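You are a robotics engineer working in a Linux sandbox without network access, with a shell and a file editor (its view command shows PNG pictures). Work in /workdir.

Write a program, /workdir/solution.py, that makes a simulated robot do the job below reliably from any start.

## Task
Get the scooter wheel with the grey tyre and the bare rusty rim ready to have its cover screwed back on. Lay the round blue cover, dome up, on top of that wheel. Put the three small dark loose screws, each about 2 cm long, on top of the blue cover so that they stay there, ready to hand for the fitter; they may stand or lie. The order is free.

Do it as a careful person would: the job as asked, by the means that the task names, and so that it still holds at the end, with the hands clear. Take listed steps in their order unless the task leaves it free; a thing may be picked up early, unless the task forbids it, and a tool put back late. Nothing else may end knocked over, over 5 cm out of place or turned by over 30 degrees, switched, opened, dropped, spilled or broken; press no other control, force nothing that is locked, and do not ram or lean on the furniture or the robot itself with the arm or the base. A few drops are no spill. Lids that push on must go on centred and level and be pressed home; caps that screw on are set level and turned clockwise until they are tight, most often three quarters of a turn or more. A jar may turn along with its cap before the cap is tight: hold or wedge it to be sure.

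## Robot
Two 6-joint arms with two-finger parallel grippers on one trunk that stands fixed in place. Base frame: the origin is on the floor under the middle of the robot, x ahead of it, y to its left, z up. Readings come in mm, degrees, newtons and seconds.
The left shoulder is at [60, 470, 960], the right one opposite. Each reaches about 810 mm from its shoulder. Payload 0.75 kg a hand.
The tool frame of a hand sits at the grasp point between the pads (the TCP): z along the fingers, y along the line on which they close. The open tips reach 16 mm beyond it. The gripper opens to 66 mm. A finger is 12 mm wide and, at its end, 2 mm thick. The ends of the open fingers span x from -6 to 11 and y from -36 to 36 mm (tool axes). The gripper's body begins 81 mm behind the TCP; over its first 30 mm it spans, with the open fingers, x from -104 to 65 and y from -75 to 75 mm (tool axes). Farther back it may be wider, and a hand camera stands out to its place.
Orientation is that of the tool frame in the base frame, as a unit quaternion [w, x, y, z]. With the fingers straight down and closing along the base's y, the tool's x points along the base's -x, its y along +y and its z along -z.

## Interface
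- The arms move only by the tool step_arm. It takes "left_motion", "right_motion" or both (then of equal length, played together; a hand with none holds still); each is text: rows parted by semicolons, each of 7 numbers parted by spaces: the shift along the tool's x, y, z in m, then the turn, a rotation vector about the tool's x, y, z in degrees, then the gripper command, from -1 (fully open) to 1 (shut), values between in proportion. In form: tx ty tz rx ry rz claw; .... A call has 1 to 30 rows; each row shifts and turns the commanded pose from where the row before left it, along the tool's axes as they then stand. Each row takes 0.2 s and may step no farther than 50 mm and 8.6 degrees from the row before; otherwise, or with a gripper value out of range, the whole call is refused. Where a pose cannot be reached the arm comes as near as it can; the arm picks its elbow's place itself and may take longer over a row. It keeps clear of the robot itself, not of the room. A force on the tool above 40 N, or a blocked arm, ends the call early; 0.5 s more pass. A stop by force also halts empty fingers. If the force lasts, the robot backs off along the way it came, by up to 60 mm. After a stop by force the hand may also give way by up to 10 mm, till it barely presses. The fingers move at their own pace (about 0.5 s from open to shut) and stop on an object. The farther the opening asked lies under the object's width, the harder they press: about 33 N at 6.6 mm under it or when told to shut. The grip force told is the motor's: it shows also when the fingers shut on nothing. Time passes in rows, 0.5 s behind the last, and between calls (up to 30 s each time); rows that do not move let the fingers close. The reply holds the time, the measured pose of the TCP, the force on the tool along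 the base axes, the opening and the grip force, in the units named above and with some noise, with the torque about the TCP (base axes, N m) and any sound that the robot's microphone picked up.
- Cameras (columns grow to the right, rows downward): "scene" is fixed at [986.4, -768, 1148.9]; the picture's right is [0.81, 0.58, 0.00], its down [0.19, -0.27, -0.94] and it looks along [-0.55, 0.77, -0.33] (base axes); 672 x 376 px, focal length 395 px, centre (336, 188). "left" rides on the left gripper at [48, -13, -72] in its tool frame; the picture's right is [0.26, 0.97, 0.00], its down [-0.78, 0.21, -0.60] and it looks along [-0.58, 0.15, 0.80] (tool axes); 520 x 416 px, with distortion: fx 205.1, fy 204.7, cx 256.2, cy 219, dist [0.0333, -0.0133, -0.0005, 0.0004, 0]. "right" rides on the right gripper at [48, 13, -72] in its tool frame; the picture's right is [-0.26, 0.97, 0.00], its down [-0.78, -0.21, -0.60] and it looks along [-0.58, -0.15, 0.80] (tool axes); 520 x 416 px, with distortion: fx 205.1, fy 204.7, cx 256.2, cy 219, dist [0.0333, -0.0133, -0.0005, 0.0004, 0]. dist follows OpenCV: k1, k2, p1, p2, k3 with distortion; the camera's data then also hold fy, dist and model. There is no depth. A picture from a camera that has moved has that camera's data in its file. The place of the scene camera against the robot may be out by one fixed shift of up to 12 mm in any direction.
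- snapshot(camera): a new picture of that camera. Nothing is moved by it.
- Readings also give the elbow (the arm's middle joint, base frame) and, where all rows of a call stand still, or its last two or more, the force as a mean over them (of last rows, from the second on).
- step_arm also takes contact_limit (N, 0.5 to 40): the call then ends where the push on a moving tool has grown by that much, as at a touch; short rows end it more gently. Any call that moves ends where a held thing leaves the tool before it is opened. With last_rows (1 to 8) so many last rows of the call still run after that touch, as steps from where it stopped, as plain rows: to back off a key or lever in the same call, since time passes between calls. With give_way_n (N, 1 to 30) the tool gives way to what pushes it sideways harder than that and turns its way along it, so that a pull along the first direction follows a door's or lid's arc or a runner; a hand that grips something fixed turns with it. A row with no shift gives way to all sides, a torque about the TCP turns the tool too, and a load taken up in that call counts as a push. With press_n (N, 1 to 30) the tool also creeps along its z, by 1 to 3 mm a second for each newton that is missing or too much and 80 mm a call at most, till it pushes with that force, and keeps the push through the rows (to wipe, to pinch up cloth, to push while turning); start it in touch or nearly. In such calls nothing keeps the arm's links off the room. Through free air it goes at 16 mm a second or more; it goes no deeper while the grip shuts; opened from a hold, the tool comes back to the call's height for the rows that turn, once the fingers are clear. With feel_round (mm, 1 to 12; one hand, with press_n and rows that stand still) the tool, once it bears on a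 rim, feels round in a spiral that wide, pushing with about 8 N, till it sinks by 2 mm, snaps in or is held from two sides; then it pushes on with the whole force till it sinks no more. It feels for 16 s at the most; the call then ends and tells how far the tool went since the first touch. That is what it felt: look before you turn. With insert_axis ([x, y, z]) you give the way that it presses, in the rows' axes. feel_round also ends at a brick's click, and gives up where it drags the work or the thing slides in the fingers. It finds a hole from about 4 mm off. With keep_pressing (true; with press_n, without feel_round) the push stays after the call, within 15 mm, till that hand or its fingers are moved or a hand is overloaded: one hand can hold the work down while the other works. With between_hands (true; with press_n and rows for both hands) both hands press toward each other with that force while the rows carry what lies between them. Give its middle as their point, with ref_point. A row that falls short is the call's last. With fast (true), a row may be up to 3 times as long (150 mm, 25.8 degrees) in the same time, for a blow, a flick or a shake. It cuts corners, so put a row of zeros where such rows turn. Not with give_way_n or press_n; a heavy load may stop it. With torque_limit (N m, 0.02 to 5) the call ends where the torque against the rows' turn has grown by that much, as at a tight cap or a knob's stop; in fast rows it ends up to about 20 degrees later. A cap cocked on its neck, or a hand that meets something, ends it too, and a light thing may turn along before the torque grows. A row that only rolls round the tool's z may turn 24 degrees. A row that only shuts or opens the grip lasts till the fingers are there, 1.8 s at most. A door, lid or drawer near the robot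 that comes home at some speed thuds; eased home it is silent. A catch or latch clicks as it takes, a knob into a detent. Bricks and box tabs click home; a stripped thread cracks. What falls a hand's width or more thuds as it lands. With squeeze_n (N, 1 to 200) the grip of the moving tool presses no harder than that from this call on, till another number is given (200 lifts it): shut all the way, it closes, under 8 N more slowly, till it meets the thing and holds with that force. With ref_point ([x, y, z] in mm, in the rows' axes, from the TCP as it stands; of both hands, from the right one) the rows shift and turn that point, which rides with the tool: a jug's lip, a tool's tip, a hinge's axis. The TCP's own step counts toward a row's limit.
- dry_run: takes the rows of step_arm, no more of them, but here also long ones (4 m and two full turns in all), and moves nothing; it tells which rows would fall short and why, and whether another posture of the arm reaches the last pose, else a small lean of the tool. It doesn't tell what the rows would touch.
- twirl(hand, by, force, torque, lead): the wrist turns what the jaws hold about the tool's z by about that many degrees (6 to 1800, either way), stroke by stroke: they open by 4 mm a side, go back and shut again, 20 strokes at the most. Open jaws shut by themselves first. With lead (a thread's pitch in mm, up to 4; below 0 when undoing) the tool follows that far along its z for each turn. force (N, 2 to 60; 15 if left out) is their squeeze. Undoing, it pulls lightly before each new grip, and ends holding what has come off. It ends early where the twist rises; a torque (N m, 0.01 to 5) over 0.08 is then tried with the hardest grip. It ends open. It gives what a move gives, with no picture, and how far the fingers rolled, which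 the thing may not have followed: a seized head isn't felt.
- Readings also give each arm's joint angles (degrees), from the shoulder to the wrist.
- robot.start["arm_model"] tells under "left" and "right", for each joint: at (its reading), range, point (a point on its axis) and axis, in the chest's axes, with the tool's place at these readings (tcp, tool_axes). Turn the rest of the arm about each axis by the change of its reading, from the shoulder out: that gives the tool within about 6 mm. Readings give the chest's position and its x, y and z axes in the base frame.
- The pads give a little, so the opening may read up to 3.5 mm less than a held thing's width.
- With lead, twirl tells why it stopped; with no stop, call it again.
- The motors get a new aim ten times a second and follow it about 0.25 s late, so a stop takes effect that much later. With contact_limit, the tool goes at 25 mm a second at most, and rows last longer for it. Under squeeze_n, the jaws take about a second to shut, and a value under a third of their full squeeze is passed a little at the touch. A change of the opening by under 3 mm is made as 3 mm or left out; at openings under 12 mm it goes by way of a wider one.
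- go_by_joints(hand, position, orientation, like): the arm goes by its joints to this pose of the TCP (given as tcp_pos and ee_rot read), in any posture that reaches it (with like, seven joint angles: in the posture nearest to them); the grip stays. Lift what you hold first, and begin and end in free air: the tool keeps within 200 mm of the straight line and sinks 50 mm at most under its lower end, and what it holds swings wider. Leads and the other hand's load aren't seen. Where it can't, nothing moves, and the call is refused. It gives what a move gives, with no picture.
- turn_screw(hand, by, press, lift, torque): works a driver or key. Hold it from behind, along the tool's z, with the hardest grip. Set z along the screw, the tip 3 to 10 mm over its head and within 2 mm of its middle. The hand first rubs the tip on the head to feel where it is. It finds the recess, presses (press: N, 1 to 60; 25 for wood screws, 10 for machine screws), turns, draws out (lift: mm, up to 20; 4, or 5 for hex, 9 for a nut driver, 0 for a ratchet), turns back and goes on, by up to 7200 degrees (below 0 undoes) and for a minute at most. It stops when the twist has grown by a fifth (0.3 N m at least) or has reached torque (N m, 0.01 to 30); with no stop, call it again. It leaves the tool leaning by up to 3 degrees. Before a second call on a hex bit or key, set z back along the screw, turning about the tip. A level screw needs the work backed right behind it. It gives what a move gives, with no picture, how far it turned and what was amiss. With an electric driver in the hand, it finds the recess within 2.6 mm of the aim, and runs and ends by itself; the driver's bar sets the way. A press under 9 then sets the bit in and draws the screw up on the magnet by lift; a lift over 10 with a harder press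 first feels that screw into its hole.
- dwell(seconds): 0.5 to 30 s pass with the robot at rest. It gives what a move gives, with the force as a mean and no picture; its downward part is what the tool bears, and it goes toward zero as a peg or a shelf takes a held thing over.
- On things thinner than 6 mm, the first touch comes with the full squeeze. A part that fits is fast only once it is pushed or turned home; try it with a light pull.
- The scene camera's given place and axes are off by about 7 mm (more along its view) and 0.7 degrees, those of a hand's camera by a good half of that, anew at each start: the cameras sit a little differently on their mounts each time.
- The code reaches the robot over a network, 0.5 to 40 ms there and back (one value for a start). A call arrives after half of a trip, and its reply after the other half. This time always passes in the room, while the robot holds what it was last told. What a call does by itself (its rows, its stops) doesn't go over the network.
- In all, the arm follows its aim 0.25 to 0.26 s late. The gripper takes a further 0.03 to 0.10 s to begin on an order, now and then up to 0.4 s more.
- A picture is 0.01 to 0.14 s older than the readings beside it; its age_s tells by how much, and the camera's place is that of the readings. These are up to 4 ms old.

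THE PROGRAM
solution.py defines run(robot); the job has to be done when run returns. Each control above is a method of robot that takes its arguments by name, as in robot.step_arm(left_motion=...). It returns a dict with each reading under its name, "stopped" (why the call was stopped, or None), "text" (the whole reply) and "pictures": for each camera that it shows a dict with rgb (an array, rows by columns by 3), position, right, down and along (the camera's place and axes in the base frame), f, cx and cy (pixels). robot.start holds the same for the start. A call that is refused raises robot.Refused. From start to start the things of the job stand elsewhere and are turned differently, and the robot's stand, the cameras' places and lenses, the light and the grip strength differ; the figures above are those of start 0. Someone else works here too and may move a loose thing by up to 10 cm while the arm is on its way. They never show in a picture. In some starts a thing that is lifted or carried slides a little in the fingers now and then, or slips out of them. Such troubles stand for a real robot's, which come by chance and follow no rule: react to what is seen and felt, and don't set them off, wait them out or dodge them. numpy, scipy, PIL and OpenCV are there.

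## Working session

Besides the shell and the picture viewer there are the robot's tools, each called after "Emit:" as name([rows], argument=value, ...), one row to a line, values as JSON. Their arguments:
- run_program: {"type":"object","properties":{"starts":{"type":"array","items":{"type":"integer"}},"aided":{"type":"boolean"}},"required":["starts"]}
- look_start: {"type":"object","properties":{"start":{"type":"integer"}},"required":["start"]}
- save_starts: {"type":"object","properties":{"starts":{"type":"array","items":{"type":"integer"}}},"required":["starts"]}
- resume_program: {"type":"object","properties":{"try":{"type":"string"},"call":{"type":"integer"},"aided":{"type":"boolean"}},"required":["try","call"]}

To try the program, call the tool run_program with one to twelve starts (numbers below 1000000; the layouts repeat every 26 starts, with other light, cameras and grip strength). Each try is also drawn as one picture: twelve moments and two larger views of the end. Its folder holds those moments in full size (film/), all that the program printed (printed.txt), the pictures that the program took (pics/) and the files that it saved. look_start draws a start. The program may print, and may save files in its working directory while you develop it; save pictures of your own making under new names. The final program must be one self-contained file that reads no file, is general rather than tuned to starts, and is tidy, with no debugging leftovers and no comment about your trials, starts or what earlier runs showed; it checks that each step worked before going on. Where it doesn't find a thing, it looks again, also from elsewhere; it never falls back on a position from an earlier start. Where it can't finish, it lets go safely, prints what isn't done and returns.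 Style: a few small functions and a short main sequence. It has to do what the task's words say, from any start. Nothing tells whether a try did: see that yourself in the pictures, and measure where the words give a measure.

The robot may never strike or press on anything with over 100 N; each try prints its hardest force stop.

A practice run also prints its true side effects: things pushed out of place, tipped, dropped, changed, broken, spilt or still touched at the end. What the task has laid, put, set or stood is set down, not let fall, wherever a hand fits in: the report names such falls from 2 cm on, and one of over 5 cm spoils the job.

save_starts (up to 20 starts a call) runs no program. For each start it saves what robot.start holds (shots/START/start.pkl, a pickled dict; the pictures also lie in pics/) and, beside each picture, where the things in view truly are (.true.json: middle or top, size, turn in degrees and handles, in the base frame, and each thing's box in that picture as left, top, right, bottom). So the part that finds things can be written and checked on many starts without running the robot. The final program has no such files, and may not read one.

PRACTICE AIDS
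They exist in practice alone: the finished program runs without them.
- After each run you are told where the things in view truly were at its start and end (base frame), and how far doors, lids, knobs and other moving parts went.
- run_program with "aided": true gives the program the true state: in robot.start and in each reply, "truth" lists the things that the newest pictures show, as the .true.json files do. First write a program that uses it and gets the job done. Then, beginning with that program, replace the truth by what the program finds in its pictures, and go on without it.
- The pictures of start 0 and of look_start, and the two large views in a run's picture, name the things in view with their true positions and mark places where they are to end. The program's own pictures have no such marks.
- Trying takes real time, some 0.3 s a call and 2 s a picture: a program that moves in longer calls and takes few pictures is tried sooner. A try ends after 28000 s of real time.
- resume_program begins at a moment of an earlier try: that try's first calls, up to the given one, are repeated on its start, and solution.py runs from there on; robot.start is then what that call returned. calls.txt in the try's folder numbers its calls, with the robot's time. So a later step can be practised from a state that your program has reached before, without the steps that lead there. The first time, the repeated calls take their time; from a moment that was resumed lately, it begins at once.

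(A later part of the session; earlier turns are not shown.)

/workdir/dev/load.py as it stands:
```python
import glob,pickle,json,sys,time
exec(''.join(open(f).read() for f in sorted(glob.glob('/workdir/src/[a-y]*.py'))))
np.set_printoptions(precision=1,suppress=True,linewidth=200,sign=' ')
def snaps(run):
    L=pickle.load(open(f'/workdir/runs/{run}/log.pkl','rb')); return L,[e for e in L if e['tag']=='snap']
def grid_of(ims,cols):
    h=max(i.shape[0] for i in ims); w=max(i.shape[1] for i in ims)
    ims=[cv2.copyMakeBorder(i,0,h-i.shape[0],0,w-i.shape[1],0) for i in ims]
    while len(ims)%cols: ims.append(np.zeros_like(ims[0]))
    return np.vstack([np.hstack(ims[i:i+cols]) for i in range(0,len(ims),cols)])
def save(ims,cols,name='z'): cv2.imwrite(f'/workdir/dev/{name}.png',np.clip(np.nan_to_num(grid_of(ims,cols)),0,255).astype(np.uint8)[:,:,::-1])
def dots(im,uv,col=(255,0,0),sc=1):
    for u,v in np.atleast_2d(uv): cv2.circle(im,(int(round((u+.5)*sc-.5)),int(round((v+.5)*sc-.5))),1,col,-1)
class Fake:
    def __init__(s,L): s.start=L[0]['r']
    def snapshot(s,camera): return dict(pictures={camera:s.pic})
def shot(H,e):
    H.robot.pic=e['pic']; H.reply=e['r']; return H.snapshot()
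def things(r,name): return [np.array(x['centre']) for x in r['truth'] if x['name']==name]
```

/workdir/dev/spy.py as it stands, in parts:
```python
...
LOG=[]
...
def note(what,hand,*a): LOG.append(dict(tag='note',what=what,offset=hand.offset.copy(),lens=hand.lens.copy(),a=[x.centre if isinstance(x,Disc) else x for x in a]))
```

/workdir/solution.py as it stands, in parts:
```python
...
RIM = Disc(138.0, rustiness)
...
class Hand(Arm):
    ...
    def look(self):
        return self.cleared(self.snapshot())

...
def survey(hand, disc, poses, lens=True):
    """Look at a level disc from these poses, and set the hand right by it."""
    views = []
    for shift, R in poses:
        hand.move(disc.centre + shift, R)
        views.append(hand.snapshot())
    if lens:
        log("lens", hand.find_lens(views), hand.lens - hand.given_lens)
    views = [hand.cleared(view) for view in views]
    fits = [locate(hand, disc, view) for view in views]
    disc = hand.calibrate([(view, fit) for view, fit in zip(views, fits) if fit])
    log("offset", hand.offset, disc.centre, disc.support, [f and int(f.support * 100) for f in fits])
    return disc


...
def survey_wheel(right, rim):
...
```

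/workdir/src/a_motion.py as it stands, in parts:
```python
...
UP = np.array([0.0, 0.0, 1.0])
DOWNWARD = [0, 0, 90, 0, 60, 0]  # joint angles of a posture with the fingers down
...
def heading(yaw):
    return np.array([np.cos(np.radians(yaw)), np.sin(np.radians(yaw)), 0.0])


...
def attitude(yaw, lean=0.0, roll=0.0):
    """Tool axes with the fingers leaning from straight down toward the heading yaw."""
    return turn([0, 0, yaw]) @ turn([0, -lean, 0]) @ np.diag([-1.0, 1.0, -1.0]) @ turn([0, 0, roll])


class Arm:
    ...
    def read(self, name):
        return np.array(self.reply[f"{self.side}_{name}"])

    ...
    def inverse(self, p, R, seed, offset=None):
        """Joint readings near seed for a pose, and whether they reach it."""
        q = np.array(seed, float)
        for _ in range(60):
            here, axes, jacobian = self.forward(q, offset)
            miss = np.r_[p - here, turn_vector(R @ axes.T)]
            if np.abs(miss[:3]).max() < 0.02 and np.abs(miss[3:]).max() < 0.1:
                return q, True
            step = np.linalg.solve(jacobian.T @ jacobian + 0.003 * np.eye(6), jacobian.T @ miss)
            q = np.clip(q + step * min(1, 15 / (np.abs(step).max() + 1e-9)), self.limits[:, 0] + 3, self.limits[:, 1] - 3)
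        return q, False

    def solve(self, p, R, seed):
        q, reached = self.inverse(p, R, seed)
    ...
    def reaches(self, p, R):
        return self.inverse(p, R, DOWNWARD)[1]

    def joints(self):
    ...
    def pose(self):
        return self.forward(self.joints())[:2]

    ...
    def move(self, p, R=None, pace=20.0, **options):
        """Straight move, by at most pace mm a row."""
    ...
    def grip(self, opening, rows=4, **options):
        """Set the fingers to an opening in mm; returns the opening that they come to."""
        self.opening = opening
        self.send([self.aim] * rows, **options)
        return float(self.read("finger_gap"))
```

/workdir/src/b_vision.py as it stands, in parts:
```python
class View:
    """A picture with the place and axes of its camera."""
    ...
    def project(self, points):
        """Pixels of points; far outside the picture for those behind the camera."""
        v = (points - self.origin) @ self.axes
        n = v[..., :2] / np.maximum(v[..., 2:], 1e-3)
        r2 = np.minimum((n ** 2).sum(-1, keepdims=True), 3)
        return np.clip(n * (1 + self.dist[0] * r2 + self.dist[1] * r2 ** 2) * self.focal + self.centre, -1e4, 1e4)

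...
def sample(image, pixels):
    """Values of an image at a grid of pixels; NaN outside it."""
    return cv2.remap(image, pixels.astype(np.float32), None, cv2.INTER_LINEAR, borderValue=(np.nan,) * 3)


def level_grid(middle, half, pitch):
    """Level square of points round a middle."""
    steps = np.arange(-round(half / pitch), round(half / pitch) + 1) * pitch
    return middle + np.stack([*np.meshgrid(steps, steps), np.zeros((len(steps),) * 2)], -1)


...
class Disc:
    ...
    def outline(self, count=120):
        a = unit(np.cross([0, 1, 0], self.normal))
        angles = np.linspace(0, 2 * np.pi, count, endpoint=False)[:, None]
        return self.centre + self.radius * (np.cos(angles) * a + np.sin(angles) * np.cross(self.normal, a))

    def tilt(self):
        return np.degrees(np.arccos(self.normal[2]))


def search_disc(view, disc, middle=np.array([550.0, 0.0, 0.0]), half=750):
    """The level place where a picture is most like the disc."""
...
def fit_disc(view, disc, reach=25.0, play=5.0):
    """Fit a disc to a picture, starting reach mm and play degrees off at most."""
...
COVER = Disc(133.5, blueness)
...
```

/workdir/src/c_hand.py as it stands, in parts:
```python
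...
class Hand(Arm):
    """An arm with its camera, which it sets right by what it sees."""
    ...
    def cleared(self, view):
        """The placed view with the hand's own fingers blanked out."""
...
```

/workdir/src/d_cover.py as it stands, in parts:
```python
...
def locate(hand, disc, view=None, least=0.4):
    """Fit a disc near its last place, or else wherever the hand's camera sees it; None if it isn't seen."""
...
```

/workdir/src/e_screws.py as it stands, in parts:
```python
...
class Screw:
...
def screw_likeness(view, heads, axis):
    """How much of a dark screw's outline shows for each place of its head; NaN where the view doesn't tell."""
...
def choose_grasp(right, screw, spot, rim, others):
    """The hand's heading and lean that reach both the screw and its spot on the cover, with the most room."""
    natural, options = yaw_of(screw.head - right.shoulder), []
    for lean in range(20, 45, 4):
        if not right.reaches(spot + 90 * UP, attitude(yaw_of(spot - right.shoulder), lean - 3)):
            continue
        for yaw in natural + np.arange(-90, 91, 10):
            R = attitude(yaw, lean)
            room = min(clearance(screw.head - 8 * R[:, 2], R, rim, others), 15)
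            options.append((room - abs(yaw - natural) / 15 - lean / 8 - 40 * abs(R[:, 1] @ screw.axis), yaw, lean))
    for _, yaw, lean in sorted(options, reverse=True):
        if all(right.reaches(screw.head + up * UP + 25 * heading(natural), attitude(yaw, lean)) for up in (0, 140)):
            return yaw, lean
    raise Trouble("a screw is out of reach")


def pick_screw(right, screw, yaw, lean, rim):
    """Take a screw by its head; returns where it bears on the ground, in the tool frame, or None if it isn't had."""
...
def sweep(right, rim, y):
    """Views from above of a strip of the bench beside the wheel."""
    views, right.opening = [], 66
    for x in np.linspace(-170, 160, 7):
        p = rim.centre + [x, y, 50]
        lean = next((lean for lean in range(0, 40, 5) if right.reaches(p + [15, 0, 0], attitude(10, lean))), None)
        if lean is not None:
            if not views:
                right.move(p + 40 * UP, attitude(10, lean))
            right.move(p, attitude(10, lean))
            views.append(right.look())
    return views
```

Emit:
run_program(starts=[1,2,3], aided=true)

```text
start 1: the program crashed; ended at 19 s after 13 calls; force stops 0; side effects: none; picture: runs/010_start1/film.png
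truly, at the start (base frame, mm): wheel cover middle [600.0, 290.0, 901.0], turned -90.0 degrees; scooter wheel middle [570.0, -20.0, 767.0], turned -90.0 degrees; cover screw middle [584.0, -294.0, 730.0], turned -3.0 degrees; cover screw middle [469.0, -266.0, 730.0], turned 34.0 degrees; cover screw middle [692.0, -338.0, 730.0], turned -160.0 degrees; spark plug middle [741.0, 601.0, 926.0], turned -90.0 degrees; old engine middle [786.0, 794.0, 852.0], turned -90.0 degrees
truly, at the end (base frame, mm): wheel cover middle [600.0, 290.0, 901.0], turned -90.0 degrees; scooter wheel middle [570.0, -20.0, 767.0], turned -90.0 degrees; cover screw middle [584.0, -294.0, 730.0], turned -3.0 degrees; cover screw middle [469.0, -266.0, 730.0], turned 34.0 degrees; cover screw middle [692.0, -338.0, 730.0], turned -160.0 degrees; old engine middle [786.0, 794.0, 852.0], turned -90.0 degrees; spark plug middle [741.0, 601.0, 926.0], turned -90.0 degrees; screwdriver middle [824.0, 115.0, 865.0], turned 6.0 degrees; hammer middle [885.0, -127.0, 861.0], turned -93.0 degrees
lens 0.5 [ 0.9  0.9 -3.7]
offset [ 0.   0.2  0.9 -1.1 -1.3 -2.7] [572.9 -23.5 805.8] 0.74 [90, 74, 88]
lens 0.77 [-0.4  2.1  5.4]
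offset [ 0. -0. -0.  0. -0. -0.] [576.9 674.8 920.7] 0.0 [84, 56]
Traceback (most recent call last):
  File "solution.py", line 700, in run
    try: (globals().get('experiment') or _run)(Spy(robot))
         ~~~~~~~~~~~~~~~~~~~~~~~~~~~~~~~~~~~~~^^^^^^^^^^^^
  File "solution.py", line 653, in experiment
    rim=survey_wheel(right,rim); take_cover(left,cover); laid=lay_cover(left,right,rim)
                                 ~~~~~~~~~~^^^^^^^^^^^^
  File "solution.py", line 444, in take_cover
    left.jump(cover.centre - 190 * ahead + 140 * UP, level(-47), SIDEWAYS)
    ~~~~~~~~~^^^^^^^^^^^^^^^^^^^^^^^^^^^^^^^^^^^^^^^^^^^^^^^^^^^^^^^^^^^^^
  File "solution.py", line 176, in jump
    aim = self.solve(p, R, seed) - self.lag.mean(0)
          ~~~~~~~~~~^^^^^^^^^^^^
  File "solution.py", line 89, in solve
    raise Trouble(f"the {self.side} hand cannot reach {p.round()}")
<run_path>.Trouble: the left hand cannot reach [ 447.  814. 1061.]

start 2: the program ran to its end; ended at 202 s after 143 calls; force stops 0; side effects: none; picture: runs/010_start2/film.png
truly, at the start (base frame, mm): wheel cover middle [500.0, 240.0, 901.0], turned -90.0 degrees; scooter wheel middle [470.0, -70.0, 767.0], turned -90.0 degrees; cover screw middle [420.0, -310.0, 730.0], turned -108.0 degrees; cover screw middle [345.0, -319.0, 730.0], turned -91.0 degrees; cover screw middle [466.0, -419.0, 730.0], turned 93.0 degrees; spark plug middle [641.0, 551.0, 926.0], turned -90.0 degrees; old engine middle [686.0, 744.0, 852.0], turned -90.0 degrees; hammer middle [786.0, -177.0, 861.0], turned -93.0 degrees; brake drum middle [712.0, -391.0, 738.0], turned -90.0 degrees
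truly, at the end (base frame, mm): wheel cover middle [469.0, -67.0, 817.0], turned -78.0 degrees; scooter wheel middle [470.0, -70.0, 767.0], turned -90.0 degrees; cover screw middle [420.0, -310.0, 730.0], turned -108.0 degrees; cover screw middle [479.0, -68.0, 837.0], turned -58.0 degrees; cover screw middle [455.0, -38.0, 835.0], turned 130.0 degrees; spark plug middle [641.0, 551.0, 926.0], turned -90.0 degrees; grease tin middle [500.0, 240.0, 809.0], turned -90.0 degrees; screwdriver middle [724.0, 65.0, 865.0], turned 6.0 degrees; hammer middle [786.0, -177.0, 861.0], turned -93.0 degrees; old engine middle [686.0, 744.0, 852.0], turned -90.0 degrees
truly, parts that move: wheel axle turns from 0 (shut) to 360 (open) degrees: 0 at the start, 0 to 0 on the way, 0 at the end
lens 0.44 [-5.   1.1  2. ]
offset [ 0.   0.1  0.7  3.  -1.4  2. ] [464.9 -59.2 808.5] 0.75 [93, 75, 85]
lens 0.77 [-6.5 -2.2  2.2]
offset [-0.   0.9 -1.3 -2.8  1.6 -0.6] [506.  251.3 895. ] 0.86 [85, 88]
offset [-0.  -1.   2.1 -1.4  1.6 -3.5] [496.7 252.8 886.9] 0.57 [76, 75, 55]
gap 4.8
lifted 5.3 | [500, 240, 933] tilt 4
carried 5.5 0.78 | [461, -74, 921] tilt 5
held [2.1 0.8 0.9] 17.7 5.5 | [482, -77, 881] tilt 18
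held [-0.2 -0.2 -0.5] 18.0 5.5 | [480, -78, 862] tilt 18
laid [ 1.9  3.7 -3.8] 0.4 0.84 | [469, -67, 817] tilt 0
found [(0.87, 8), (0.74, 7), (0.62, 170), (0.62, 169), (0.61, 239), (0.59, 241)]
pattern 0
screw 0 9 20
  pinpoint [-2.  4. -6.] 0.96 | [345, -319, 730] tilt 0
  grip [-3.  -0.4  0. ] 0.99 [0.5 0.3 0.9] 8.7 | [345, -317, 730] tilt 3
  down 16 [ 0.9  0.1 -7. ] 8.7 | [479, -68, 837] tilt 2
  open [ 0.3  0.1 -7.9] | [479, -68, 837] tilt 1
  left | [479, -68, 837] tilt 1
screw 1 8 20
  pinpoint [ 0.4 -0.3 -2.7] 0.9 | [466, -419, 730] tilt 0
  grip [-1.3 -0.3  0. ] 0.94 [-0.1 -0.1  0.6] 10.6 | [467, -419, 730] tilt 0
  down 16 [ 1.4  1.7 -6.3] 10.6 | [456, -39, 836] tilt 4
  open [ 0.7  1.6 -8.5] | [455, -38, 835] tilt 6
  left | [455, -38, 835] tilt 6
screw 2 103 20
  pinpoint [-3.  -2.7  4.7] 0.54 | [420, -310, 730] tilt 0

start 3: the program crashed; ended at 104 s after 74 calls; force stops 0; side effects: none; picture: runs/010_start3/film.png
truly, at the start (base frame, mm): wheel cover middle [550.0, 340.0, 901.0], turned -90.0 degrees; scooter wheel middle [520.0, 30.0, 767.0], turned -90.0 degrees; cover screw middle [464.0, -218.0, 730.0], turned -165.0 degrees; cover screw middle [432.0, -213.0, 730.0], turned -40.0 degrees; cover screw middle [522.0, -285.0, 730.0], turned 138.0 degrees; spark plug middle [691.0, 651.0, 926.0], turned -90.0 degrees; old engine middle [736.0, 844.0, 852.0], turned -90.0 degrees
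truly, at the end (base frame, mm): wheel cover middle [520.0, 34.0, 817.0], turned -69.0 degrees; scooter wheel middle [520.0, 30.0, 767.0], turned -90.0 degrees; cover screw middle [464.0, -218.0, 730.0], turned -165.0 degrees; cover screw middle [432.0, -213.0, 730.0], turned -40.0 degrees; cover screw middle [522.0, -285.0, 730.0], turned 138.0 degrees; brake drum middle [762.0, -291.0, 738.0], turned -90.0 degrees; grease tin middle [550.0, 340.0, 809.0], turned -90.0 degrees; crankcase half middle [751.0, -485.0, 759.0], turned -90.0 degrees; spark plug middle [691.0, 651.0, 926.0], turned -90.0 degrees; hammer middle [836.0, -77.0, 861.0], turned -93.0 degrees; gear shaft middle [925.0, -324.0, 742.0], turned -90.0 degrees
truly, parts that move: wheel axle turns from 0 (shut) to 360 (open) degrees: 0 at the start, 0 to 0 on the way, 0 at the end
lens 0.52 [-2.2 -2.3 -5.3]
offset [ 0.   0.2  0.5  2.  -1.3 -2.9] [517.6  35.9 806.4] 0.75 [86, 76, 95]
lens 0.65 [-8.5  0.7  4.6]
offset [ 0.   0.3  0.3 -0.5 -0.8  2.7] [553.6 342.1 889. ] 0.8 [79, 89]
offset [ 0.  -0.5  1.4  0.2  0.1  1.4] [553.6 348.  889.5] 0.44 [72, 75, 50]
gap 4.7
lifted 5.5 | [550, 339, 932] tilt 4
carried 5.5 0.74 | [514, 24, 925] tilt 5
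held [-0.5  0.9 -0.4] 18.0 5.5 | [531, 24, 879] tilt 18
held [-0.3 -0.1 -0.9] 18.1 5.5 | [531, 24, 861] tilt 18
laid [ 2.2  5.3 -4.1] 0.6 1.0 | [520, 34, 817] tilt 0
found [(0.88, 4), (0.85, 5), (0.67, 241), (0.63, 249), (0.63, 260), (0.6, 211)]
pattern 2
screw 0 32 36
Traceback (most recent call last):
  File "solution.py", line 700, in run
    try: (globals().get('experiment') or _run)(Spy(robot))
         ~~~~~~~~~~~~~~~~~~~~~~~~~~~~~~~~~~~~~^^^^^^^^^^^^
  File "solution.py", line 668, in experiment
    note('pick',right,s.head); foot=pick_screw(right,s,gy,lean,rim)
                                    ~~~~~~~~~~^^^^^^^^^^^^^^^^^^^^^
  File "solution.py", line 593, in pick_screw
    right.move(screw.head + shift - 10 * heading(yaw), R)
    ~~~~~~~~~~^^^^^^^^^^^^^^^^^^^^^^^^^^^^^^^^^^^^^^^^^^^
  File "solution.py", line 140, in move
    return self.follow([(here + s * (p - here), axes @ turn(s * swing)) for s in shares], **options)
           ~~~~~~~~~~~^^^^^^^^^^^^^^^^^^^^^^^^^^^^^^^^^^^^^^^^^^^^^^^^^^^^^^^^^^^^^^^^^^^^^^^^^^^^^^
  File "solution.py", line 120, in follow
    q = self.solve(p, R, q)
  File "solution.py", line 89, in solve
    raise Trouble(f"the {self.side} hand cannot reach {p.round()}")
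<run_path>.Trouble: the right hand cannot reach [ 463. -228.  802.]
```

```bash
cd /workdir; cat >> dev/load.py <<'E'
def log(*a,**k): pass
def sweeps(run):
    """(hand, rim, views, true screws in the hand's frame) for each recorded sweep"""
    L,S=snaps(run); H=Hand(Fake(L),'right'); out=[]
    for i,e in enumerate(L):
        if e['tag']=='note' and e['what']=='sweep':
            H.lens,H.offset=e['lens'],e['offset']; j=next((j for j in range(i+1,len(L)) if L[j]['tag']=='note'),len(L))
            V=[H.cleared(shot(H,x)) for x in L[i:j] if x['tag']=='snap']; rim=e['a'][0]
            W=things(L[0]['r'],'scooter wheel')[0]; T={}
            for x in L[i:j+2]:
                for t in x.get('truth') or []:
                    if t['name']=='cover screw': T[tuple(t['centre'])]=t['tilt']
            out.append((H,rim,V,[(np.array(c)+rim-W-[0,0,41],t) for c,t in T.items()]))
    return out
E
python3 - <<'E'
exec(open('/workdir/dev/load.py').read())
L,S=snaps('010_start1'); ims=[S[3]['pic']['rgb'],S[4]['pic']['rgb']]
sc=View(L[0]['r']['pictures']['scene']); print(fit_disc(sc,search_disc(sc,COVER)))
H=Hand(Fake(L),'left'); 
for i in (3,4):
    v=H.cleared(shot(H,S[i])); f=locate(H,fit_disc(sc,search_disc(sc,COVER)),v); print(f.centre,f.tilt(),f.support); dots(ims[i-3],v.project(f.outline()))
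ims=[cv2.resize(i,None,fx=.8,fy=.8) for i in ims]
for run in ('010_start2','010_start3'):
    H,rim,V,T=sweeps(run)[0]
    for t,_ in T:
        print(run,t-rim)
        if np.linalg.norm((t-rim)[:2])<262:
            o=[sample(v.rgb,v.project(level_grid(t+[0,0,7],31,.3))) for v in V]; o=[x for x in o if np.isfinite(x[100,100,0])]
            ims.append(grid_of([np.nan_to_num(x) for x in (o+o)[:4]],2))
            G=level_grid(t+[0,0,7],8,.5); print([round(float(np.nanmax(np.r_[screw_likeness(v,G,-UP).ravel(),0])),2) for v in V])
save(ims,5)
E
```

```text
Disc(radius=133.5, shade=<function blueness at 0x7f4a5a0b85e0>, centre=array([ 607.7,  272.9,  910.7]), normal=array([-0., -0.,  1.]), support=np.float64(1.0))
[ 606.7  298.6  900.8] 3.8128990960271025 0.8083333333333333
[ 600.2  300.3  895.6] 3.9410921771888856 0.925
010_start2 [ -50. -240.  -78.]
[0.0, 0.0, 0.48, 0.54, 0.0, 0.0, 0.0]
010_start2 [-125. -249.  -78.]
010_start2 [  -4. -349.  -78.]
010_start3 [ -56. -248.  -78.]
[0.95, 0.0, 0.94, 0.98, 0.0, 0.0, 0.0]
010_start3 [ -88. -243.  -78.]
[0.0, 0.32, 1.0, 0.0, 0.0, 0.0, 0.0]
010_start3 [   2. -315.  -78.]
```

View /workdir/dev/z.png

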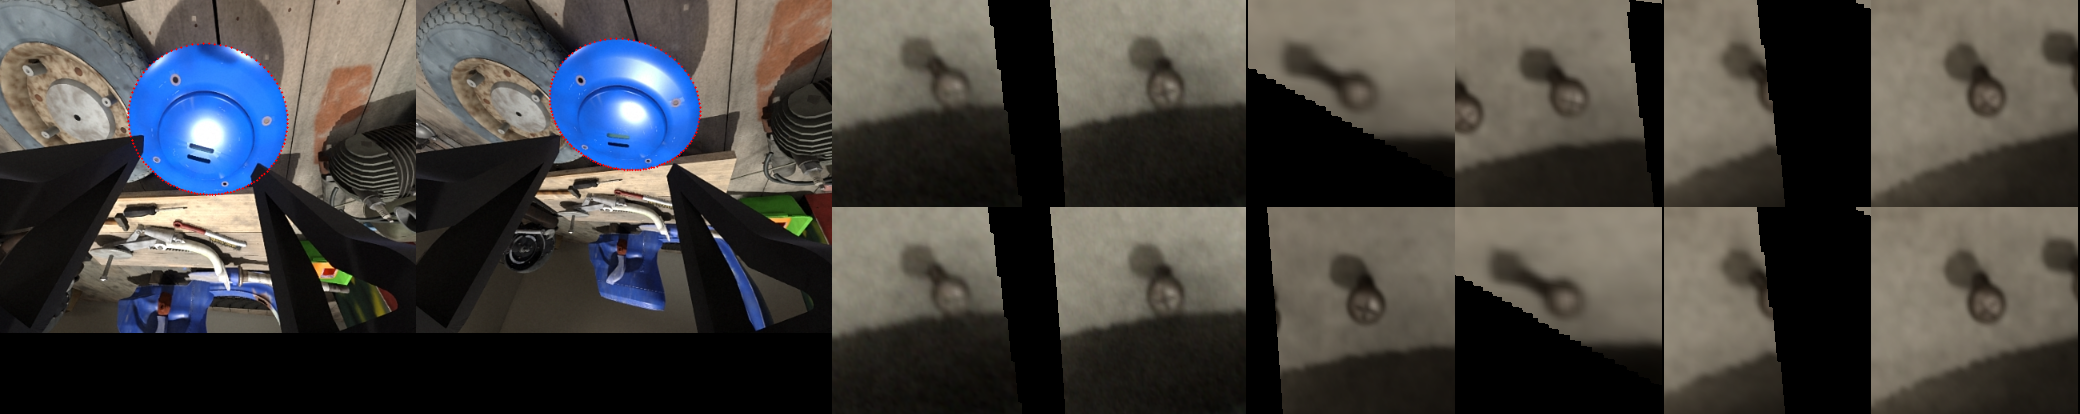

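```bash
cd /workdir; python3 - <<'E'
exec(open('/workdir/dev/load.py').read())
L,S=snaps('010_start1')
sc=View(L[0]['r']['pictures']['scene']); c=fit_disc(sc,search_disc(sc,COVER))
H=Hand(Fake(L),'left'); H.lens=H.lens+[-.4,2.1,5.4]
for i in (3,4):
    v=H.cleared(shot(H,S[i])); f=fit_disc(v,c); s=search_disc(v,c,c.centre,300); g=fit_disc(v,s); print(f.centre,f.tilt(),f.support,s.centre,g.centre,g.tilt(),g.support)
E
python3 - <<'E'
s=open('/workdir/src/a_motion.py').read()
s=s.replace('''        return q, False

''','''        return q, np.abs(miss[:3]).max() < 0.3 and np.abs(miss[3:]).max() < 1

''')
s=s.replace('''        return self.inverse(p, R, DOWNWARD)[1]
''','''        """Whether a pose is in reach, with the wrist well bent."""
        q, reached = self.inverse(p, R, DOWNWARD)
        return reached and abs(q[4]) > 14
''')
open('/workdir/src/a_motion.py','w').write(s)
s=open('/workdir/src/e_screws.py').read()
s=s.replace('''        if all(right.reaches(screw.head + up * UP + 25 * heading(natural), attitude(yaw, lean)) for up in (0, 140)):
''','''        shifts = (0 * UP, 20 * heading(natural), 55 * UP, 140 * UP + 20 * heading(natural))
        if all(right.reaches(screw.head + shift, attitude(yaw, lean)) for shift in shifts):
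''')
s=s.replace("np.linspace(-170, 160, 7)","np.linspace(-190, 170, 9)").replace("p = rim.centre + [x, y, 50]","p = rim.centre + [x, y, 60]")
open('/workdir/src/e_screws.py','w').write(s)
E
cat > dev/e7.py <<'E'
def experiment(robot):
    right = Hand(robot,'right')
    scene=View(robot.start['pictures']['scene'])
    rim = fit_disc(scene, search_disc(scene,RIM))
    rim=survey_wheel(right,rim)
    W=things(robot.start,'scooter wheel')[0]; shift=rim.centre-W-[0,0,41]
    note('sweep',right,rim); sweep(right,rim,-290); note('swept',right,rim); right.grip(66,1); right.move(right.pose()[0]+UP*80+[-100,0,0]); robot.snapshot(camera='scene'); right.grip(66,1)
    def screws():
        T={}
        for e in LOG[::-1][:60]:
            for t in e.get('truth') or []:
                if t['name']=='cover screw' and len(T)<3 and all(np.linalg.norm(np.array(k)-t['centre'])>25 for k in T): T[tuple(t['centre'])]=t
        return [Screw(np.array(c)+shift+[0,0,7],17,-UP,1) for c in T]
    S=sorted(screws(),key=lambda s:-np.linalg.norm(s.head-rim.centre)); spot=rim.centre+UP*18
    def hover(s,R,yaw):
        right.opening=26; right.move(s.head*[1,1,0]+UP*(rim.centre[2]+80),R); note('hover',right,rim,s.head)
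        for sh in (40*R[:,1]+100*UP-10*heading(yaw),-40*R[:,1]+100*UP-10*heading(yaw),55*UP-10*heading(yaw),25*UP-8*R[:,2]):
            right.move(s.head+sh,R); right.look()
        note('hovered',right); right.move(s.head*[1,1,0]+UP*(rim.centre[2]+80),R)
    for k,s in enumerate(S):
        gy,lean=choose_grasp(right,s,spot,rim,[o for o in S if o is not s]); R=attitude(gy,lean); print(round(gy),lean,right.inverse(s.head,R,DOWNWARD)[0])
        hover(s,R,gy)
    s=S[0]; gy,lean=choose_grasp(right,s,spot,rim,S[1:])
    if pick_screw(right,s,gy,lean,rim) is not None:
        right.grip(40); right.move(right.pose()[0]+UP*30); right.look(); right.grip(40,10); log('dropped',truth=s.head)
        note('sweep',right,rim); sweep(right,rim,-290); note('swept',right,rim)
        T=[t for e in LOG[::-1][:22] for t in e.get('truth') or [] if t['name']=='cover screw' and t['tilt']>20]
        if T:
            s=Screw(np.array(T[0]['centre'])+shift,17,-UP,1); print(T[0]); gy,lean=choose_grasp(right,s,spot,rim,S[1:]); s.head=s.head+UP*6; hover(s,attitude(gy,lean),gy)
E
cat src/[a-y]*.py dev/e7.py dev/spy.py > solution.py; sed -i 's/^    log("offset"/    0 and log("offset"/; s/^        log("lens"/        0 and log("lens"/' solution.py
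```

```text
[ 608.3  300.2  895.5] 3.844737525113412 0.8416666666666667 [ 607.7  302.9  900. ] [ 608.3  300.2  895.5] 3.8450922702197206 0.8416666666666667
[ 635.5  275.6  877.3] 9.673152610928499 0.5583333333333333 [ 607.7  302.9  888. ] [ 603.2  300.8  890.6] 3.970772091912199 0.9833333333333333
```

Emit:
run_program(starts=[1,2,3,4,6,8,9,10], aided=true)

```text
start 1: the program ran to its end; ended at 113 s after 94 calls; force stops 0; side effects: screw was dropped, not set down; cover screw was let fall 15 cm into its place; picture: runs/011_start1/film.png
truly, at the start (base frame, mm): wheel cover middle [600.0, 290.0, 901.0], turned -90.0 degrees; scooter wheel middle [570.0, -20.0, 767.0], turned -90.0 degrees; cover screw middle [584.0, -294.0, 730.0], turned -3.0 degrees; cover screw middle [469.0, -266.0, 730.0], turned 34.0 degrees; cover screw middle [692.0, -338.0, 730.0], turned -160.0 degrees; spark plug middle [741.0, 601.0, 926.0], turned -90.0 degrees; old engine middle [786.0, 794.0, 852.0], turned -90.0 degrees
truly, at the end (base frame, mm): wheel cover middle [600.0, 290.0, 901.0], turned -90.0 degrees; scooter wheel middle [570.0, -20.0, 767.0], turned -90.0 degrees; cover screw middle [584.0, -294.0, 730.0], turned -3.0 degrees; cover screw middle [469.0, -266.0, 730.0], turned 34.0 degrees; cover screw middle [689.0, -337.0, 730.0], turned -160.0 degrees; brake drum middle [812.0, -341.0, 738.0], turned -90.0 degrees; hammer middle [885.0, -127.0, 861.0], turned -93.0 degrees; crankcase half middle [801.0, -535.0, 759.0], turned -90.0 degrees; gear shaft middle [975.0, -374.0, 742.0], turned -90.0 degrees; screwdriver middle [824.0, 115.0, 865.0], turned 6.0 degrees; wheel axle middle [1073.0, -128.0, 931.0], turned to 0.0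 degrees (shut 0.0, open 360.0); spark plug middle [741.0, 601.0, 926.0], turned -90.0 degrees; old engine middle [786.0, 794.0, 852.0], turned -90.0 degrees; axle nut middle [1080.0, -126.0, 964.0], turned -89.0 degrees
truly, parts that move: wheel axle turns from 0 (shut) to 360 (open) degrees: 0 at the start, 0 to 0 on the way, 0 at the end
11 32 [11.5 60.1 59.9  1.2 28.2  2.8]
38 32 [ 13.6  46.5  89.8  47.9  19.6 -63.7]
46 32 [  20.2   36.3  114.7  100.3   15.5 -118.8]
  pinpoint [-0.7 -3.  -3.6] 0.92 | [692, -338, 730] tilt 0
  grip [-2.   0.3  0. ] 0.96 [0.1 0.8 0.8] 8.4 | [693, -338, 730] tilt 0
dropped | [689, -337, 730] tilt 0

start 2: the program ran to its end; ended at 117 s after 102 calls; force stops 0; side effects: screw was dropped, not set down; cover screw was let fall 14 cm into its place; picture: runs/011_start2/film.png
truly, at the start (base frame, mm): wheel cover middle [500.0, 240.0, 901.0], turned -90.0 degrees; scooter wheel middle [470.0, -70.0, 767.0], turned -90.0 degrees; cover screw middle [420.0, -310.0, 730.0], turned -108.0 degrees; cover screw middle [345.0, -319.0, 730.0], turned -91.0 degrees; cover screw middle [466.0, -419.0, 730.0], turned 93.0 degrees; spark plug middle [641.0, 551.0, 926.0], turned -90.0 degrees; old engine middle [686.0, 744.0, 852.0], turned -90.0 degrees; hammer middle [786.0, -177.0, 861.0], turned -93.0 degrees; brake drum middle [712.0, -391.0, 738.0], turned -90.0 degrees
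truly, at the end (base frame, mm): wheel cover middle [500.0, 240.0, 901.0], turned -90.0 degrees; scooter wheel middle [470.0, -70.0, 767.0], turned -90.0 degrees; cover screw middle [420.0, -310.0, 730.0], turned -108.0 degrees; cover screw middle [345.0, -319.0, 730.0], turned -91.0 degrees; cover screw middle [462.0, -424.0, 730.0], turned 92.0 degrees; brake drum middle [712.0, -391.0, 738.0], turned -90.0 degrees; hammer middle [786.0, -177.0, 861.0], turned -93.0 degrees; crankcase half middle [701.0, -585.0, 759.0], turned -90.0 degrees; gear shaft middle [875.0, -424.0, 742.0], turned -90.0 degrees; spark plug middle [641.0, 551.0, 926.0], turned -90.0 degrees; old engine middle [686.0, 744.0, 852.0], turned -90.0 degrees; clutch cover middle [456.0, -667.0, 740.0], turned -90.0 degrees; wheel axle middle [973.0, -178.0, 931.0], turned to 0.0 degrees (shut 0.0, open 360.0); screwdriver middle [724.0, 65.0, 865.0], turned 6.0 degrees; axle nut middle [980.0, -176.0, 964.0], turned -89.0 degrees
truly, parts that move: wheel axle turns from 0 (shut) to 360 (open) degrees: 0 at the start, 0 to 0 on the way, 0 at the end
38 20 [  2.3  30.4 121.   42.2  17.6 -80.2]
80 20 [  18.7   24.8  135.3   59.8   20.9 -122.8]
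55 20 [ 19.3  29.2 123.9  46.8  16.5 -85.2]
  pinpoint [ 5.7 -2.3 -2.1] 0.82 | [466, -419, 730] tilt 0
  grip [-0.3  0.7  0. ] 0.84 [ 1.5  0.4 -0.1] 10.6 | [467, -420, 730] tilt 2
   !! 88 94.4 None ['heard: thud']
dropped | [462, -424, 730] tilt 0

start 3: the program ran to its end; ended at 120 s after 103 calls; force stops 0; side effects: screw was dropped, not set down; cover screw was let fall 13 cm into its place; picture: runs/011_start3/film.png
truly, at the start (base frame, mm): wheel cover middle [550.0, 340.0, 901.0], turned -90.0 degrees; scooter wheel middle [520.0, 30.0, 767.0], turned -90.0 degrees; cover screw middle [464.0, -218.0, 730.0], turned -165.0 degrees; cover screw middle [432.0, -213.0, 730.0], turned -40.0 degrees; cover screw middle [522.0, -285.0, 730.0], turned 138.0 degrees; spark plug middle [691.0, 651.0, 926.0], turned -90.0 degrees; old engine middle [736.0, 844.0, 852.0], turned -90.0 degrees
truly, at the end (base frame, mm): wheel cover middle [550.0, 340.0, 901.0], turned -90.0 degrees; scooter wheel middle [520.0, 30.0, 767.0], turned -90.0 degrees; cover screw middle [464.0, -218.0, 730.0], turned -165.0 degrees; cover screw middle [432.0, -213.0, 730.0], turned -40.0 degrees; cover screw middle [515.0, -289.0, 730.0], turned 139.0 degrees; brake drum middle [762.0, -291.0, 738.0], turned -90.0 degrees; hammer middle [836.0, -77.0, 861.0], turned -93.0 degrees; gear shaft middle [925.0, -324.0, 742.0], turned -90.0 degrees; crankcase half middle [751.0, -485.0, 759.0], turned -90.0 degrees; spark plug middle [691.0, 651.0, 926.0], turned -90.0 degrees; wheel axle middle [1023.0, -78.0, 931.0], turned to 0.0 degrees (shut 0.0, open 360.0); old engine middle [736.0, 844.0, 852.0], turned -90.0 degrees; screwdriver middle [774.0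, 165.0, 865.0], turned 6.0 degrees; axle nut middle [1030.0, -76.0, 964.0], turned -89.0 degrees
truly, parts that move: wheel axle turns from 0 (shut) to 360 (open) degrees: 0 at the start, 0 to 0 on the way, 0 at the end
43 32 [ 17.6  40.2 106.2  76.8  15.4 -97.4]
6 32 [ 44.1  37.  114.4 -89.5  21.3 124. ]
13 32 [ 38.5  38.3 111.1 -93.4  15.3 116.3]
  pinpoint [ 1.3 -4.7 -1.6] 0.91 | [522, -285, 730] tilt 0
  grip [-2.7 -2.3  0. ] 1.0 [1.2 1.5 0.3] 8.2 | [521, -284, 730] tilt 2
   !! 89 96.2 None ['heard: thud']
dropped | [515, -289, 730] tilt 0

start 4: the program ran to its end; ended at 91 s after 77 calls; force stops 0; side effects: none; picture: runs/011_start4/film.png
truly, at the start (base frame, mm): wheel cover middle [550.0, 290.0, 901.0], turned -90.0 degrees; scooter wheel middle [520.0, -20.0, 767.0], turned -90.0 degrees; cover screw middle [456.0, -275.0, 730.0], turned 1.0 degrees; cover screw middle [379.0, -285.0, 730.0], turned 83.0 degrees; cover screw middle [517.0, -392.0, 730.0], turned -34.0 degrees; spark plug middle [691.0, 601.0, 926.0], turned -90.0 degrees; old engine middle [736.0, 794.0, 852.0], turned -90.0 degrees
truly, at the end (base frame, mm): wheel cover middle [550.0, 290.0, 901.0], turned -90.0 degrees; scooter wheel middle [520.0, -20.0, 767.0], turned -90.0 degrees; cover screw middle [456.0, -275.0, 730.0], turned 1.0 degrees; cover screw middle [379.0, -285.0, 730.0], turned 83.0 degrees; cover screw middle [528.0, -382.0, 725.0], turned -53.0 degrees; clutch cover middle [506.0, -617.0, 740.0], turned -90.0 degrees; brake drum middle [762.0, -341.0, 738.0], turned -90.0 degrees; crankcase half middle [751.0, -535.0, 759.0], turned -90.0 degrees; spark plug middle [691.0, 601.0, 926.0], turned -90.0 degrees; old engine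 middle [736.0, 794.0, 852.0], turned -90.0 degrees; clutch bell middle [509.0, -736.0, 740.0], turned -90.0 degrees; gear shaft middle [925.0, -374.0, 742.0], turned -90.0 degrees; hammer middle [836.0, -127.0, 861.0], turned -93.0 degrees; steel shim middle [598.0, -793.0, 721.0], turned -90.0 degrees
truly, parts that move: wheel axle turns from 0 (shut) to 360 (open) degrees: 0 at the start, 0 to 0 on the way, 0 at the end
11 20 [ 10.8  34.1 110.9  -2.7  15.5  -1.2]
62 20 [ 25.5  26.4 129.3  55.7  15.  -93.5]
38 20 [ 25.8  32.2 115.3  15.6  14.1 -30.2]
  pinpoint [ 4.7  2.7 -0.7] 0.98 | [517, -392, 730] tilt 0
  grip [-0.3  0.   0. ] 0.97 [-2.7 -0.7 -1.3] 0.0 | [528, -382, 725] tilt 79

start 6: the program crashed; ended at 123 s after 105 calls; force stops 0; side effects: screw was dropped, not set down; cover screw was let fall 15 cm into its place; picture: runs/011_start6/film.png
truly, at the start (base frame, mm): wheel cover middle [600.0, 340.0, 901.0], turned -90.0 degrees; scooter wheel middle [570.0, 30.0, 767.0], turned -90.0 degrees; cover screw middle [575.0, -220.0, 730.0], turned -23.0 degrees; cover screw middle [486.0, -211.0, 730.0], turned 69.0 degrees; cover screw middle [613.0, -287.0, 730.0], turned 160.0 degrees; spark plug middle [741.0, 651.0, 926.0], turned -90.0 degrees; old engine middle [786.0, 844.0, 852.0], turned -90.0 degrees
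truly, at the end (base frame, mm): wheel cover middle [600.0, 340.0, 901.0], turned -90.0 degrees; scooter wheel middle [570.0, 30.0, 767.0], turned -90.0 degrees; cover screw middle [575.0, -220.0, 730.0], turned -23.0 degrees; cover screw middle [421.0, -281.0, 725.0], turned 107.0 degrees; cover screw middle [636.0, -178.0, 725.0], turned 149.0 degrees; clutch cover middle [556.0, -567.0, 740.0], turned -90.0 degrees; brake drum middle [812.0, -291.0, 738.0], turned -90.0 degrees; spark plug middle [741.0, 651.0, 926.0], turned -90.0 degrees; old engine middle [786.0, 844.0, 852.0], turned -90.0 degrees
truly, parts that move: wheel axle turns from 0 (shut) to 360 (open) degrees: 0 at the start, 0 to 0 on the way, 0 at the end
37 40 [ 11.2  48.5  88.4  79.9  18.8 -96.7]
49 40 [  22.7   39.3  111.3  122.1   21.4 -141.9]
44 40 [  18.7   47.    91.8   86.4   18.5 -103.6]
  pinpoint [-9.  -5.6 -7.2] 0.75 | [613, -287, 730] tilt 0
  grip [-2.8 -0.7  0. ] 0.99 [0.  0.1 0.7] 10.6 | [614, -288, 730] tilt 1
   !! 86 90.8 None ['heard: thud']
dropped | [575, -220, 730] tilt 0
{'name': 'cover screw', 'centre': [421.0, -281.0, 725.0], 'size': [12.0, 12.0, 20.0], 'yaw': 107.0, 'tilt': 79, 'foot_top_z': [715.0, 734.0]}
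Traceback (most recent call last):
  File "solution.py", line 703, in run
    try: (globals().get('experiment') or _run)(Spy(robot))
         ~~~~~~~~~~~~~~~~~~~~~~~~~~~~~~~~~~~~~^^^^^^^^^^^^
  File "solution.py", line 680, in experiment
    s=Screw(np.array(T[0]['centre'])+shift,17,-UP,1); print(T[0]); gy,lean=choose_grasp(right,s,spot,rim,S[1:]); s.head=s.head+UP*6; hover(s,attitude(gy,lean),gy)
                                                                                                                                     ~~~~~^^^^^^^^^^^^^^^^^^^^^^^^
  File "solution.py", line 669, in hover
    right.move(s.head+sh,R); right.look()
    ~~~~~~~~~~^^^^^^^^^^^^^
  File "solution.py", line 142, in move
    return self.follow([(here + s * (p - here), axes @ turn(s * swing)) for s in shares], **options)
           ~~~~~~~~~~~^^^^^^^^^^^^^^^^^^^^^^^^^^^^^^^^^^^^^^^^^^^^^^^^^^^^^^^^^^^^^^^^^^^^^^^^^^^^^^
  File "solution.py", line 122, in follow
    q = self.solve(p, R, q)
  File "solution.py", line 89, in solve
    raise Trouble(f"the {self.side} hand cannot reach {p.round()}")
<run_path>.Trouble: the right hand cannot reach [ 419. -301.  765.]

start 8: the program ran to its end; ended at 117 s after 102 calls; force stops 0; side effects: screw was dropped, not set down; cover screw was let fall 14 cm into its place; picture: runs/011_start8/film.png
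truly, at the start (base frame, mm): wheel cover middle [550.0, 290.0, 901.0], turned -90.0 degrees; scooter wheel middle [520.0, -20.0, 767.0], turned -90.0 degrees; cover screw middle [499.0, -310.0, 730.0], turned 95.0 degrees; cover screw middle [449.0, -332.0, 730.0], turned -154.0 degrees; cover screw middle [639.0, -358.0, 730.0], turned -125.0 degrees; spark plug middle [691.0, 601.0, 926.0], turned -90.0 degrees; old engine middle [736.0, 794.0, 852.0], turned -90.0 degrees
truly, at the end (base frame, mm): wheel cover middle [550.0, 290.0, 901.0], turned -90.0 degrees; scooter wheel middle [520.0, -20.0, 767.0], turned -90.0 degrees; cover screw middle [499.0, -310.0, 730.0], turned 95.0 degrees; cover screw middle [449.0, -332.0, 730.0], turned -154.0 degrees; cover screw middle [632.0, -357.0, 730.0], turned -123.0 degrees; brake drum middle [762.0, -341.0, 738.0], turned -90.0 degrees; hammer middle [836.0, -127.0, 861.0], turned -93.0 degrees; gear shaft middle [925.0, -374.0, 742.0], turned -90.0 degrees; crankcase half middle [751.0, -535.0, 759.0], turned -90.0 degrees; spark plug middle [691.0, 601.0, 926.0], turned -90.0 degrees; old engine middle [736.0, 794.0, 852.0], turned -90.0 degrees; clutch cover middle [506.0, -617.0, 740.0], turned -90.0 degrees; wheel axle middle [1023.0, -128.0, 931.0], turned to 0.0 degrees (shut 0.0, open 360.0); screwdriver middle [774.0, 115.0, 865.0], turned 6.0 degrees; axle nut middle [1030.0, -126.0, 964.0], turned -89.0 degrees
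truly, parts that move: wheel axle turns from 0 (shut) to 360 (open) degrees: 0 at the start, 0 to 0 on the way, 0 at the end
11 24 [11.1 52.8 72.2 -0.5 33.9  1.1]
40 24 [ 14.9  32.  119.9  63.3  15.1 -85. ]
30 24 [ 18.   36.8 107.9  24.7  15.7 -34.8]
  pinpoint [ 1.   1.  -4.7] 0.79 | [639, -358, 730] tilt 0
  grip [-1.  -0.6  0. ] 0.75 [-0.9  0.  -1.8] 9.0 | [639, -357, 730] tilt 2
dropped | [632, -357, 730] tilt 0

start 9: the program ran to its end; ended at 92 s after 77 calls; force stops 0; side effects: none; picture: runs/011_start9/film.png
truly, at the start (base frame, mm): wheel cover middle [500.0, 240.0, 901.0], turned -90.0 degrees; scooter wheel middle [470.0, -70.0, 767.0], turned -90.0 degrees; cover screw middle [490.0, -378.0, 730.0], turned -66.0 degrees; cover screw middle [407.0, -314.0, 730.0], turned 104.0 degrees; cover screw middle [521.0, -410.0, 730.0], turned 11.0 degrees; spark plug middle [641.0, 551.0, 926.0], turned -90.0 degrees; old engine middle [686.0, 744.0, 852.0], turned -90.0 degrees
truly, at the end (base frame, mm): wheel cover middle [500.0, 240.0, 901.0], turned -90.0 degrees; scooter wheel middle [470.0, -70.0, 767.0], turned -90.0 degrees; cover screw middle [490.0, -378.0, 730.0], turned -66.0 degrees; cover screw middle [407.0, -314.0, 730.0], turned 104.0 degrees; cover screw middle [547.0, -415.0, 725.0], turned -64.0 degrees; brake drum middle [712.0, -391.0, 738.0], turned -90.0 degrees; clutch cover middle [456.0, -667.0, 740.0], turned -90.0 degrees; crankcase half middle [701.0, -585.0, 759.0], turned -90.0 degrees; spark plug middle [641.0, 551.0, 926.0], turned -90.0 degrees; old engine middle [686.0, 744.0, 852.0], turned -90.0 degrees; hammer middle [786.0, -177.0, 861.0], turned -93.0 degrees; clutch bell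 middle [459.0, -786.0, 740.0], turned -90.0 degrees
-3 20 [  9.1  35.1 109.9 -18.   16.6  31.5]
32 20 [  8.5  32.9 115.1  29.2  16.5 -47.7]
55 20 [ 18.3  27.9 127.2  53.9  15.4 -84.7]
  pinpoint [0.3 7.  4.7] 0.63 | [521, -410, 730] tilt 0
  grip [-0.7 -1.   0. ] 0.76 [-0.   0.6  0.7] 0.0 | [490, -378, 730] tilt 0

start 10: the program ran to its end; ended at 80 s after 67 calls; force stops 0; side effects: none; picture: runs/011_start10/film.png
truly, at the start (base frame, mm): wheel cover middle [550.0, 340.0, 901.0], turned -90.0 degrees; scooter wheel middle [550.0, 28.0, 767.0], turned -179.0 degrees; cover screw middle [482.0, -218.0, 730.0], turned -174.0 degrees; cover screw middle [430.0, -220.0, 730.0], turned -90.0 degrees; cover screw middle [553.0, -302.0, 730.0], turned 107.0 degrees; spark plug middle [691.0, 651.0, 926.0], turned -90.0 degrees; old engine middle [736.0, 844.0, 852.0], turned -90.0 degrees
truly, at the end (base frame, mm): wheel cover middle [550.0, 340.0, 901.0], turned -90.0 degrees; scooter wheel middle [550.0, 28.0, 767.0], turned -179.0 degrees; cover screw middle [482.0, -218.0, 730.0], turned -174.0 degrees; cover screw middle [430.0, -220.0, 730.0], turned -90.0 degrees; cover screw middle [500.0, -278.0, 725.0], turned 79.0 degrees; brake drum middle [762.0, -291.0, 738.0], turned -90.0 degrees; clutch cover middle [506.0, -567.0, 740.0], turned -90.0 degrees; crankcase half middle [751.0, -485.0, 759.0], turned -90.0 degrees; spark plug middle [691.0, 651.0, 926.0], turned -90.0 degrees; old engine middle [736.0, 844.0, 852.0], turned -90.0 degrees; hammer middle [836.0, -77.0, 861.0], turned -93.0 degrees
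truly, parts that move: wheel axle turns from 0 (shut) to 360 (open) degrees: 0 at the start, 0 to 0 on the way, 0 at the end
38 32 [ 12.8  39.7 104.3  65.2  14.4 -82.2]
53 36 [  26.3   33.   124.5  124.2   18.7 -144.3]
10 36 [  36.4   36.8  114.2 -104.7   15.7  130.9]
  pinpoint [ 8.7 -1.   1.3] 0.38 | [500, -278, 725] tilt 79
```

```bash
cd /workdir; cat > dev/trace.py <<'E'
exec(open('/workdir/dev/load.py').read())
def trace(run,a=None,b=None,side='right',name='cover screw'):
    L,S=snaps(run); was=None
    if a is None:
        a=next(i for i,e in enumerate(L) if any(t['name']==name and t['tilt']>20 for t in (e.get('r') or {}).get('truth') or [])); b=a+1; a-=8
    for i in range(a,b):
        e=L[i]
        if e['tag'] in('snap','note'): continue
        r=e['r']; T=[(*[int(x) for x in t['centre']],t['tilt']) for t in r.get('truth') or [] if t['name']==name]
        print(i,r['time'],e['tag'][:4],e.get('kw',{}).get(side+'_motion','').count(';')+1,np.array(r[side+'_tcp_pos']),np.array(r[side+'_joint angles'])[[0,1,3,4,5,6]].round(),r[side+'_finger_gap'],r['stopped'] or '',T if T!=was else ''); was=T
if __name__=='__main__':
    for run in sys.argv[1:]: print(run); trace(run)
E
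python3 dev/trace.py 011_start4 011_start6 011_start9 011_start10
```

```text
011_start4
76 79.1 step 6 [ 513.2 -385.   774.2] [ 11.  30. 110.  -3.  20.  -1.] 25.9  [(456, -275, 730, 0), (379, -285, 730, 0), (517, -392, 730, 0)]
77 80.0 step 2 [ 510.2 -384.7  771.7] [ 11.  30. 111.  -4.  20.   1.] 25.9  
79 82.0 step 7 [ 510.9 -385.8  753.8] [ 11.  32. 110.  -2.  18.  -1.] 25.9  
80 83.7 step 6 [ 508.8 -386.3  748.8] [ 11.  33. 111.  -2.  17.  -1.] 25.9  
81 84.8 step 3 [ 507.4 -385.6  746.1] [ 11.  33. 111.  -3.  17.  -1.] 25.9  
83 86.8 step 6 [ 507.9 -385.2  745.8] [ 11.  33. 111.  -3.  16.  -1.] 0.0  [(456, -275, 730, 0), (379, -285, 730, 0), (528, -382, 725, 79)]
011_start6
43 44.0 step 11 [ 492.6 -216.3  903. ] [ 23.  16. 111.  55.  24. -72.] 25.9  [(575, -220, 730, 0), (486, -211, 730, 0), (613, -287, 730, 0)]
45 45.9 step 7 [ 461.  -195.   852.6] [  28.   20.  119.   88.   16. -102.] 25.9  
47 47.8 step 7 [ 521.7 -250.8  848.6] [ 17.  25. 110.  74.  24. -96.] 25.9  
49 49.6 step 6 [ 496.8 -222.7  806.4] [  22.   29.  115.  104.   20. -124.] 25.9  
51 51.1 step 5 [ 499.9 -219.9  781.5] [  22.   34.  113.  111.   20. -131.] 25.9  [(575, -220, 730, 0), (421, -281, 725, 79), (613, -287, 730, 0)]
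011_start9
76 80.2 step 6 [ 512.5 -408.7  774.9] [ 10.  29. 111. -15.  22.  29.] 26.0  [(490, -378, 730, 0), (407, -314, 730, 0), (521, -410, 730, 0)]
78 82.2 step 7 [ 512.9 -408.2  757.2] [ 10.  32. 111. -18.  19.  32.] 26.0  
79 83.1 step 2 [ 513.6 -407.8  756.3] [ 10.  32. 111. -17.  19.  31.] 26.0  
80 84.1 step 2 [ 512.2 -409.9  755.3] [ 10.  32. 111. -18.  19.  33.] 26.0  
81 85.8 step 6 [ 512.4 -408.4  750.5] [ 10.  33. 111. -17.  18.  32.] 26.0  
83 87.8 step 6 [ 514.5 -408.2  751.3] [ 10.  33. 110. -17.  18.  32.] 0.0  [(490, -378, 730, 0), (407, -314, 730, 0), (547, -415, 725, 79)]
011_start10
33 34.3 step 10 [ 550.1 -312.2  897.4] [ 13.  20. 101.  26.  31. -40.] 26.0  [(482, -218, 730, 0), (430, -220, 730, 0), (553, -302, 730, 0)]
35 36.3 step 7 [ 514.5 -284.9  844.8] [ 18.  22. 111.  33.  20. -45.] 26.0  
37 38.5 step 8 [ 563.7 -349.8  842.8] [  7.  27. 102.  37.  27. -57.] 26.0  
39 40.5 step 7 [ 540.1 -317.8  798. ] [ 12.  30. 107.  49.  18. -66.] 26.0  
41 42.0 step 5 [ 544.  -314.9  772.3] [ 12.  35. 106.  55.  16. -72.] 26.0  [(482, -218, 730, 0), (430, -220, 730, 0), (500, -278, 725, 79)]
```

```bash
cd /workdir; python3 - <<'E'
exec(open('/workdir/dev/load.py').read())
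ims=[]
for run,idx in (('011_start4',(75,78,82)),('011_start9',(75,77,82)),('011_start6',(48,50,52)),('011_start10',(38,40,42))):
    L,S=snaps(run)
    for i in idx: ims.append(L[i]['pic']['rgb'][:250,110:440] if L[i]['tag']=='snap' else np.zeros((9,9,3),np.uint8))
save(ims,6)
E
```

```text
(no output)
```

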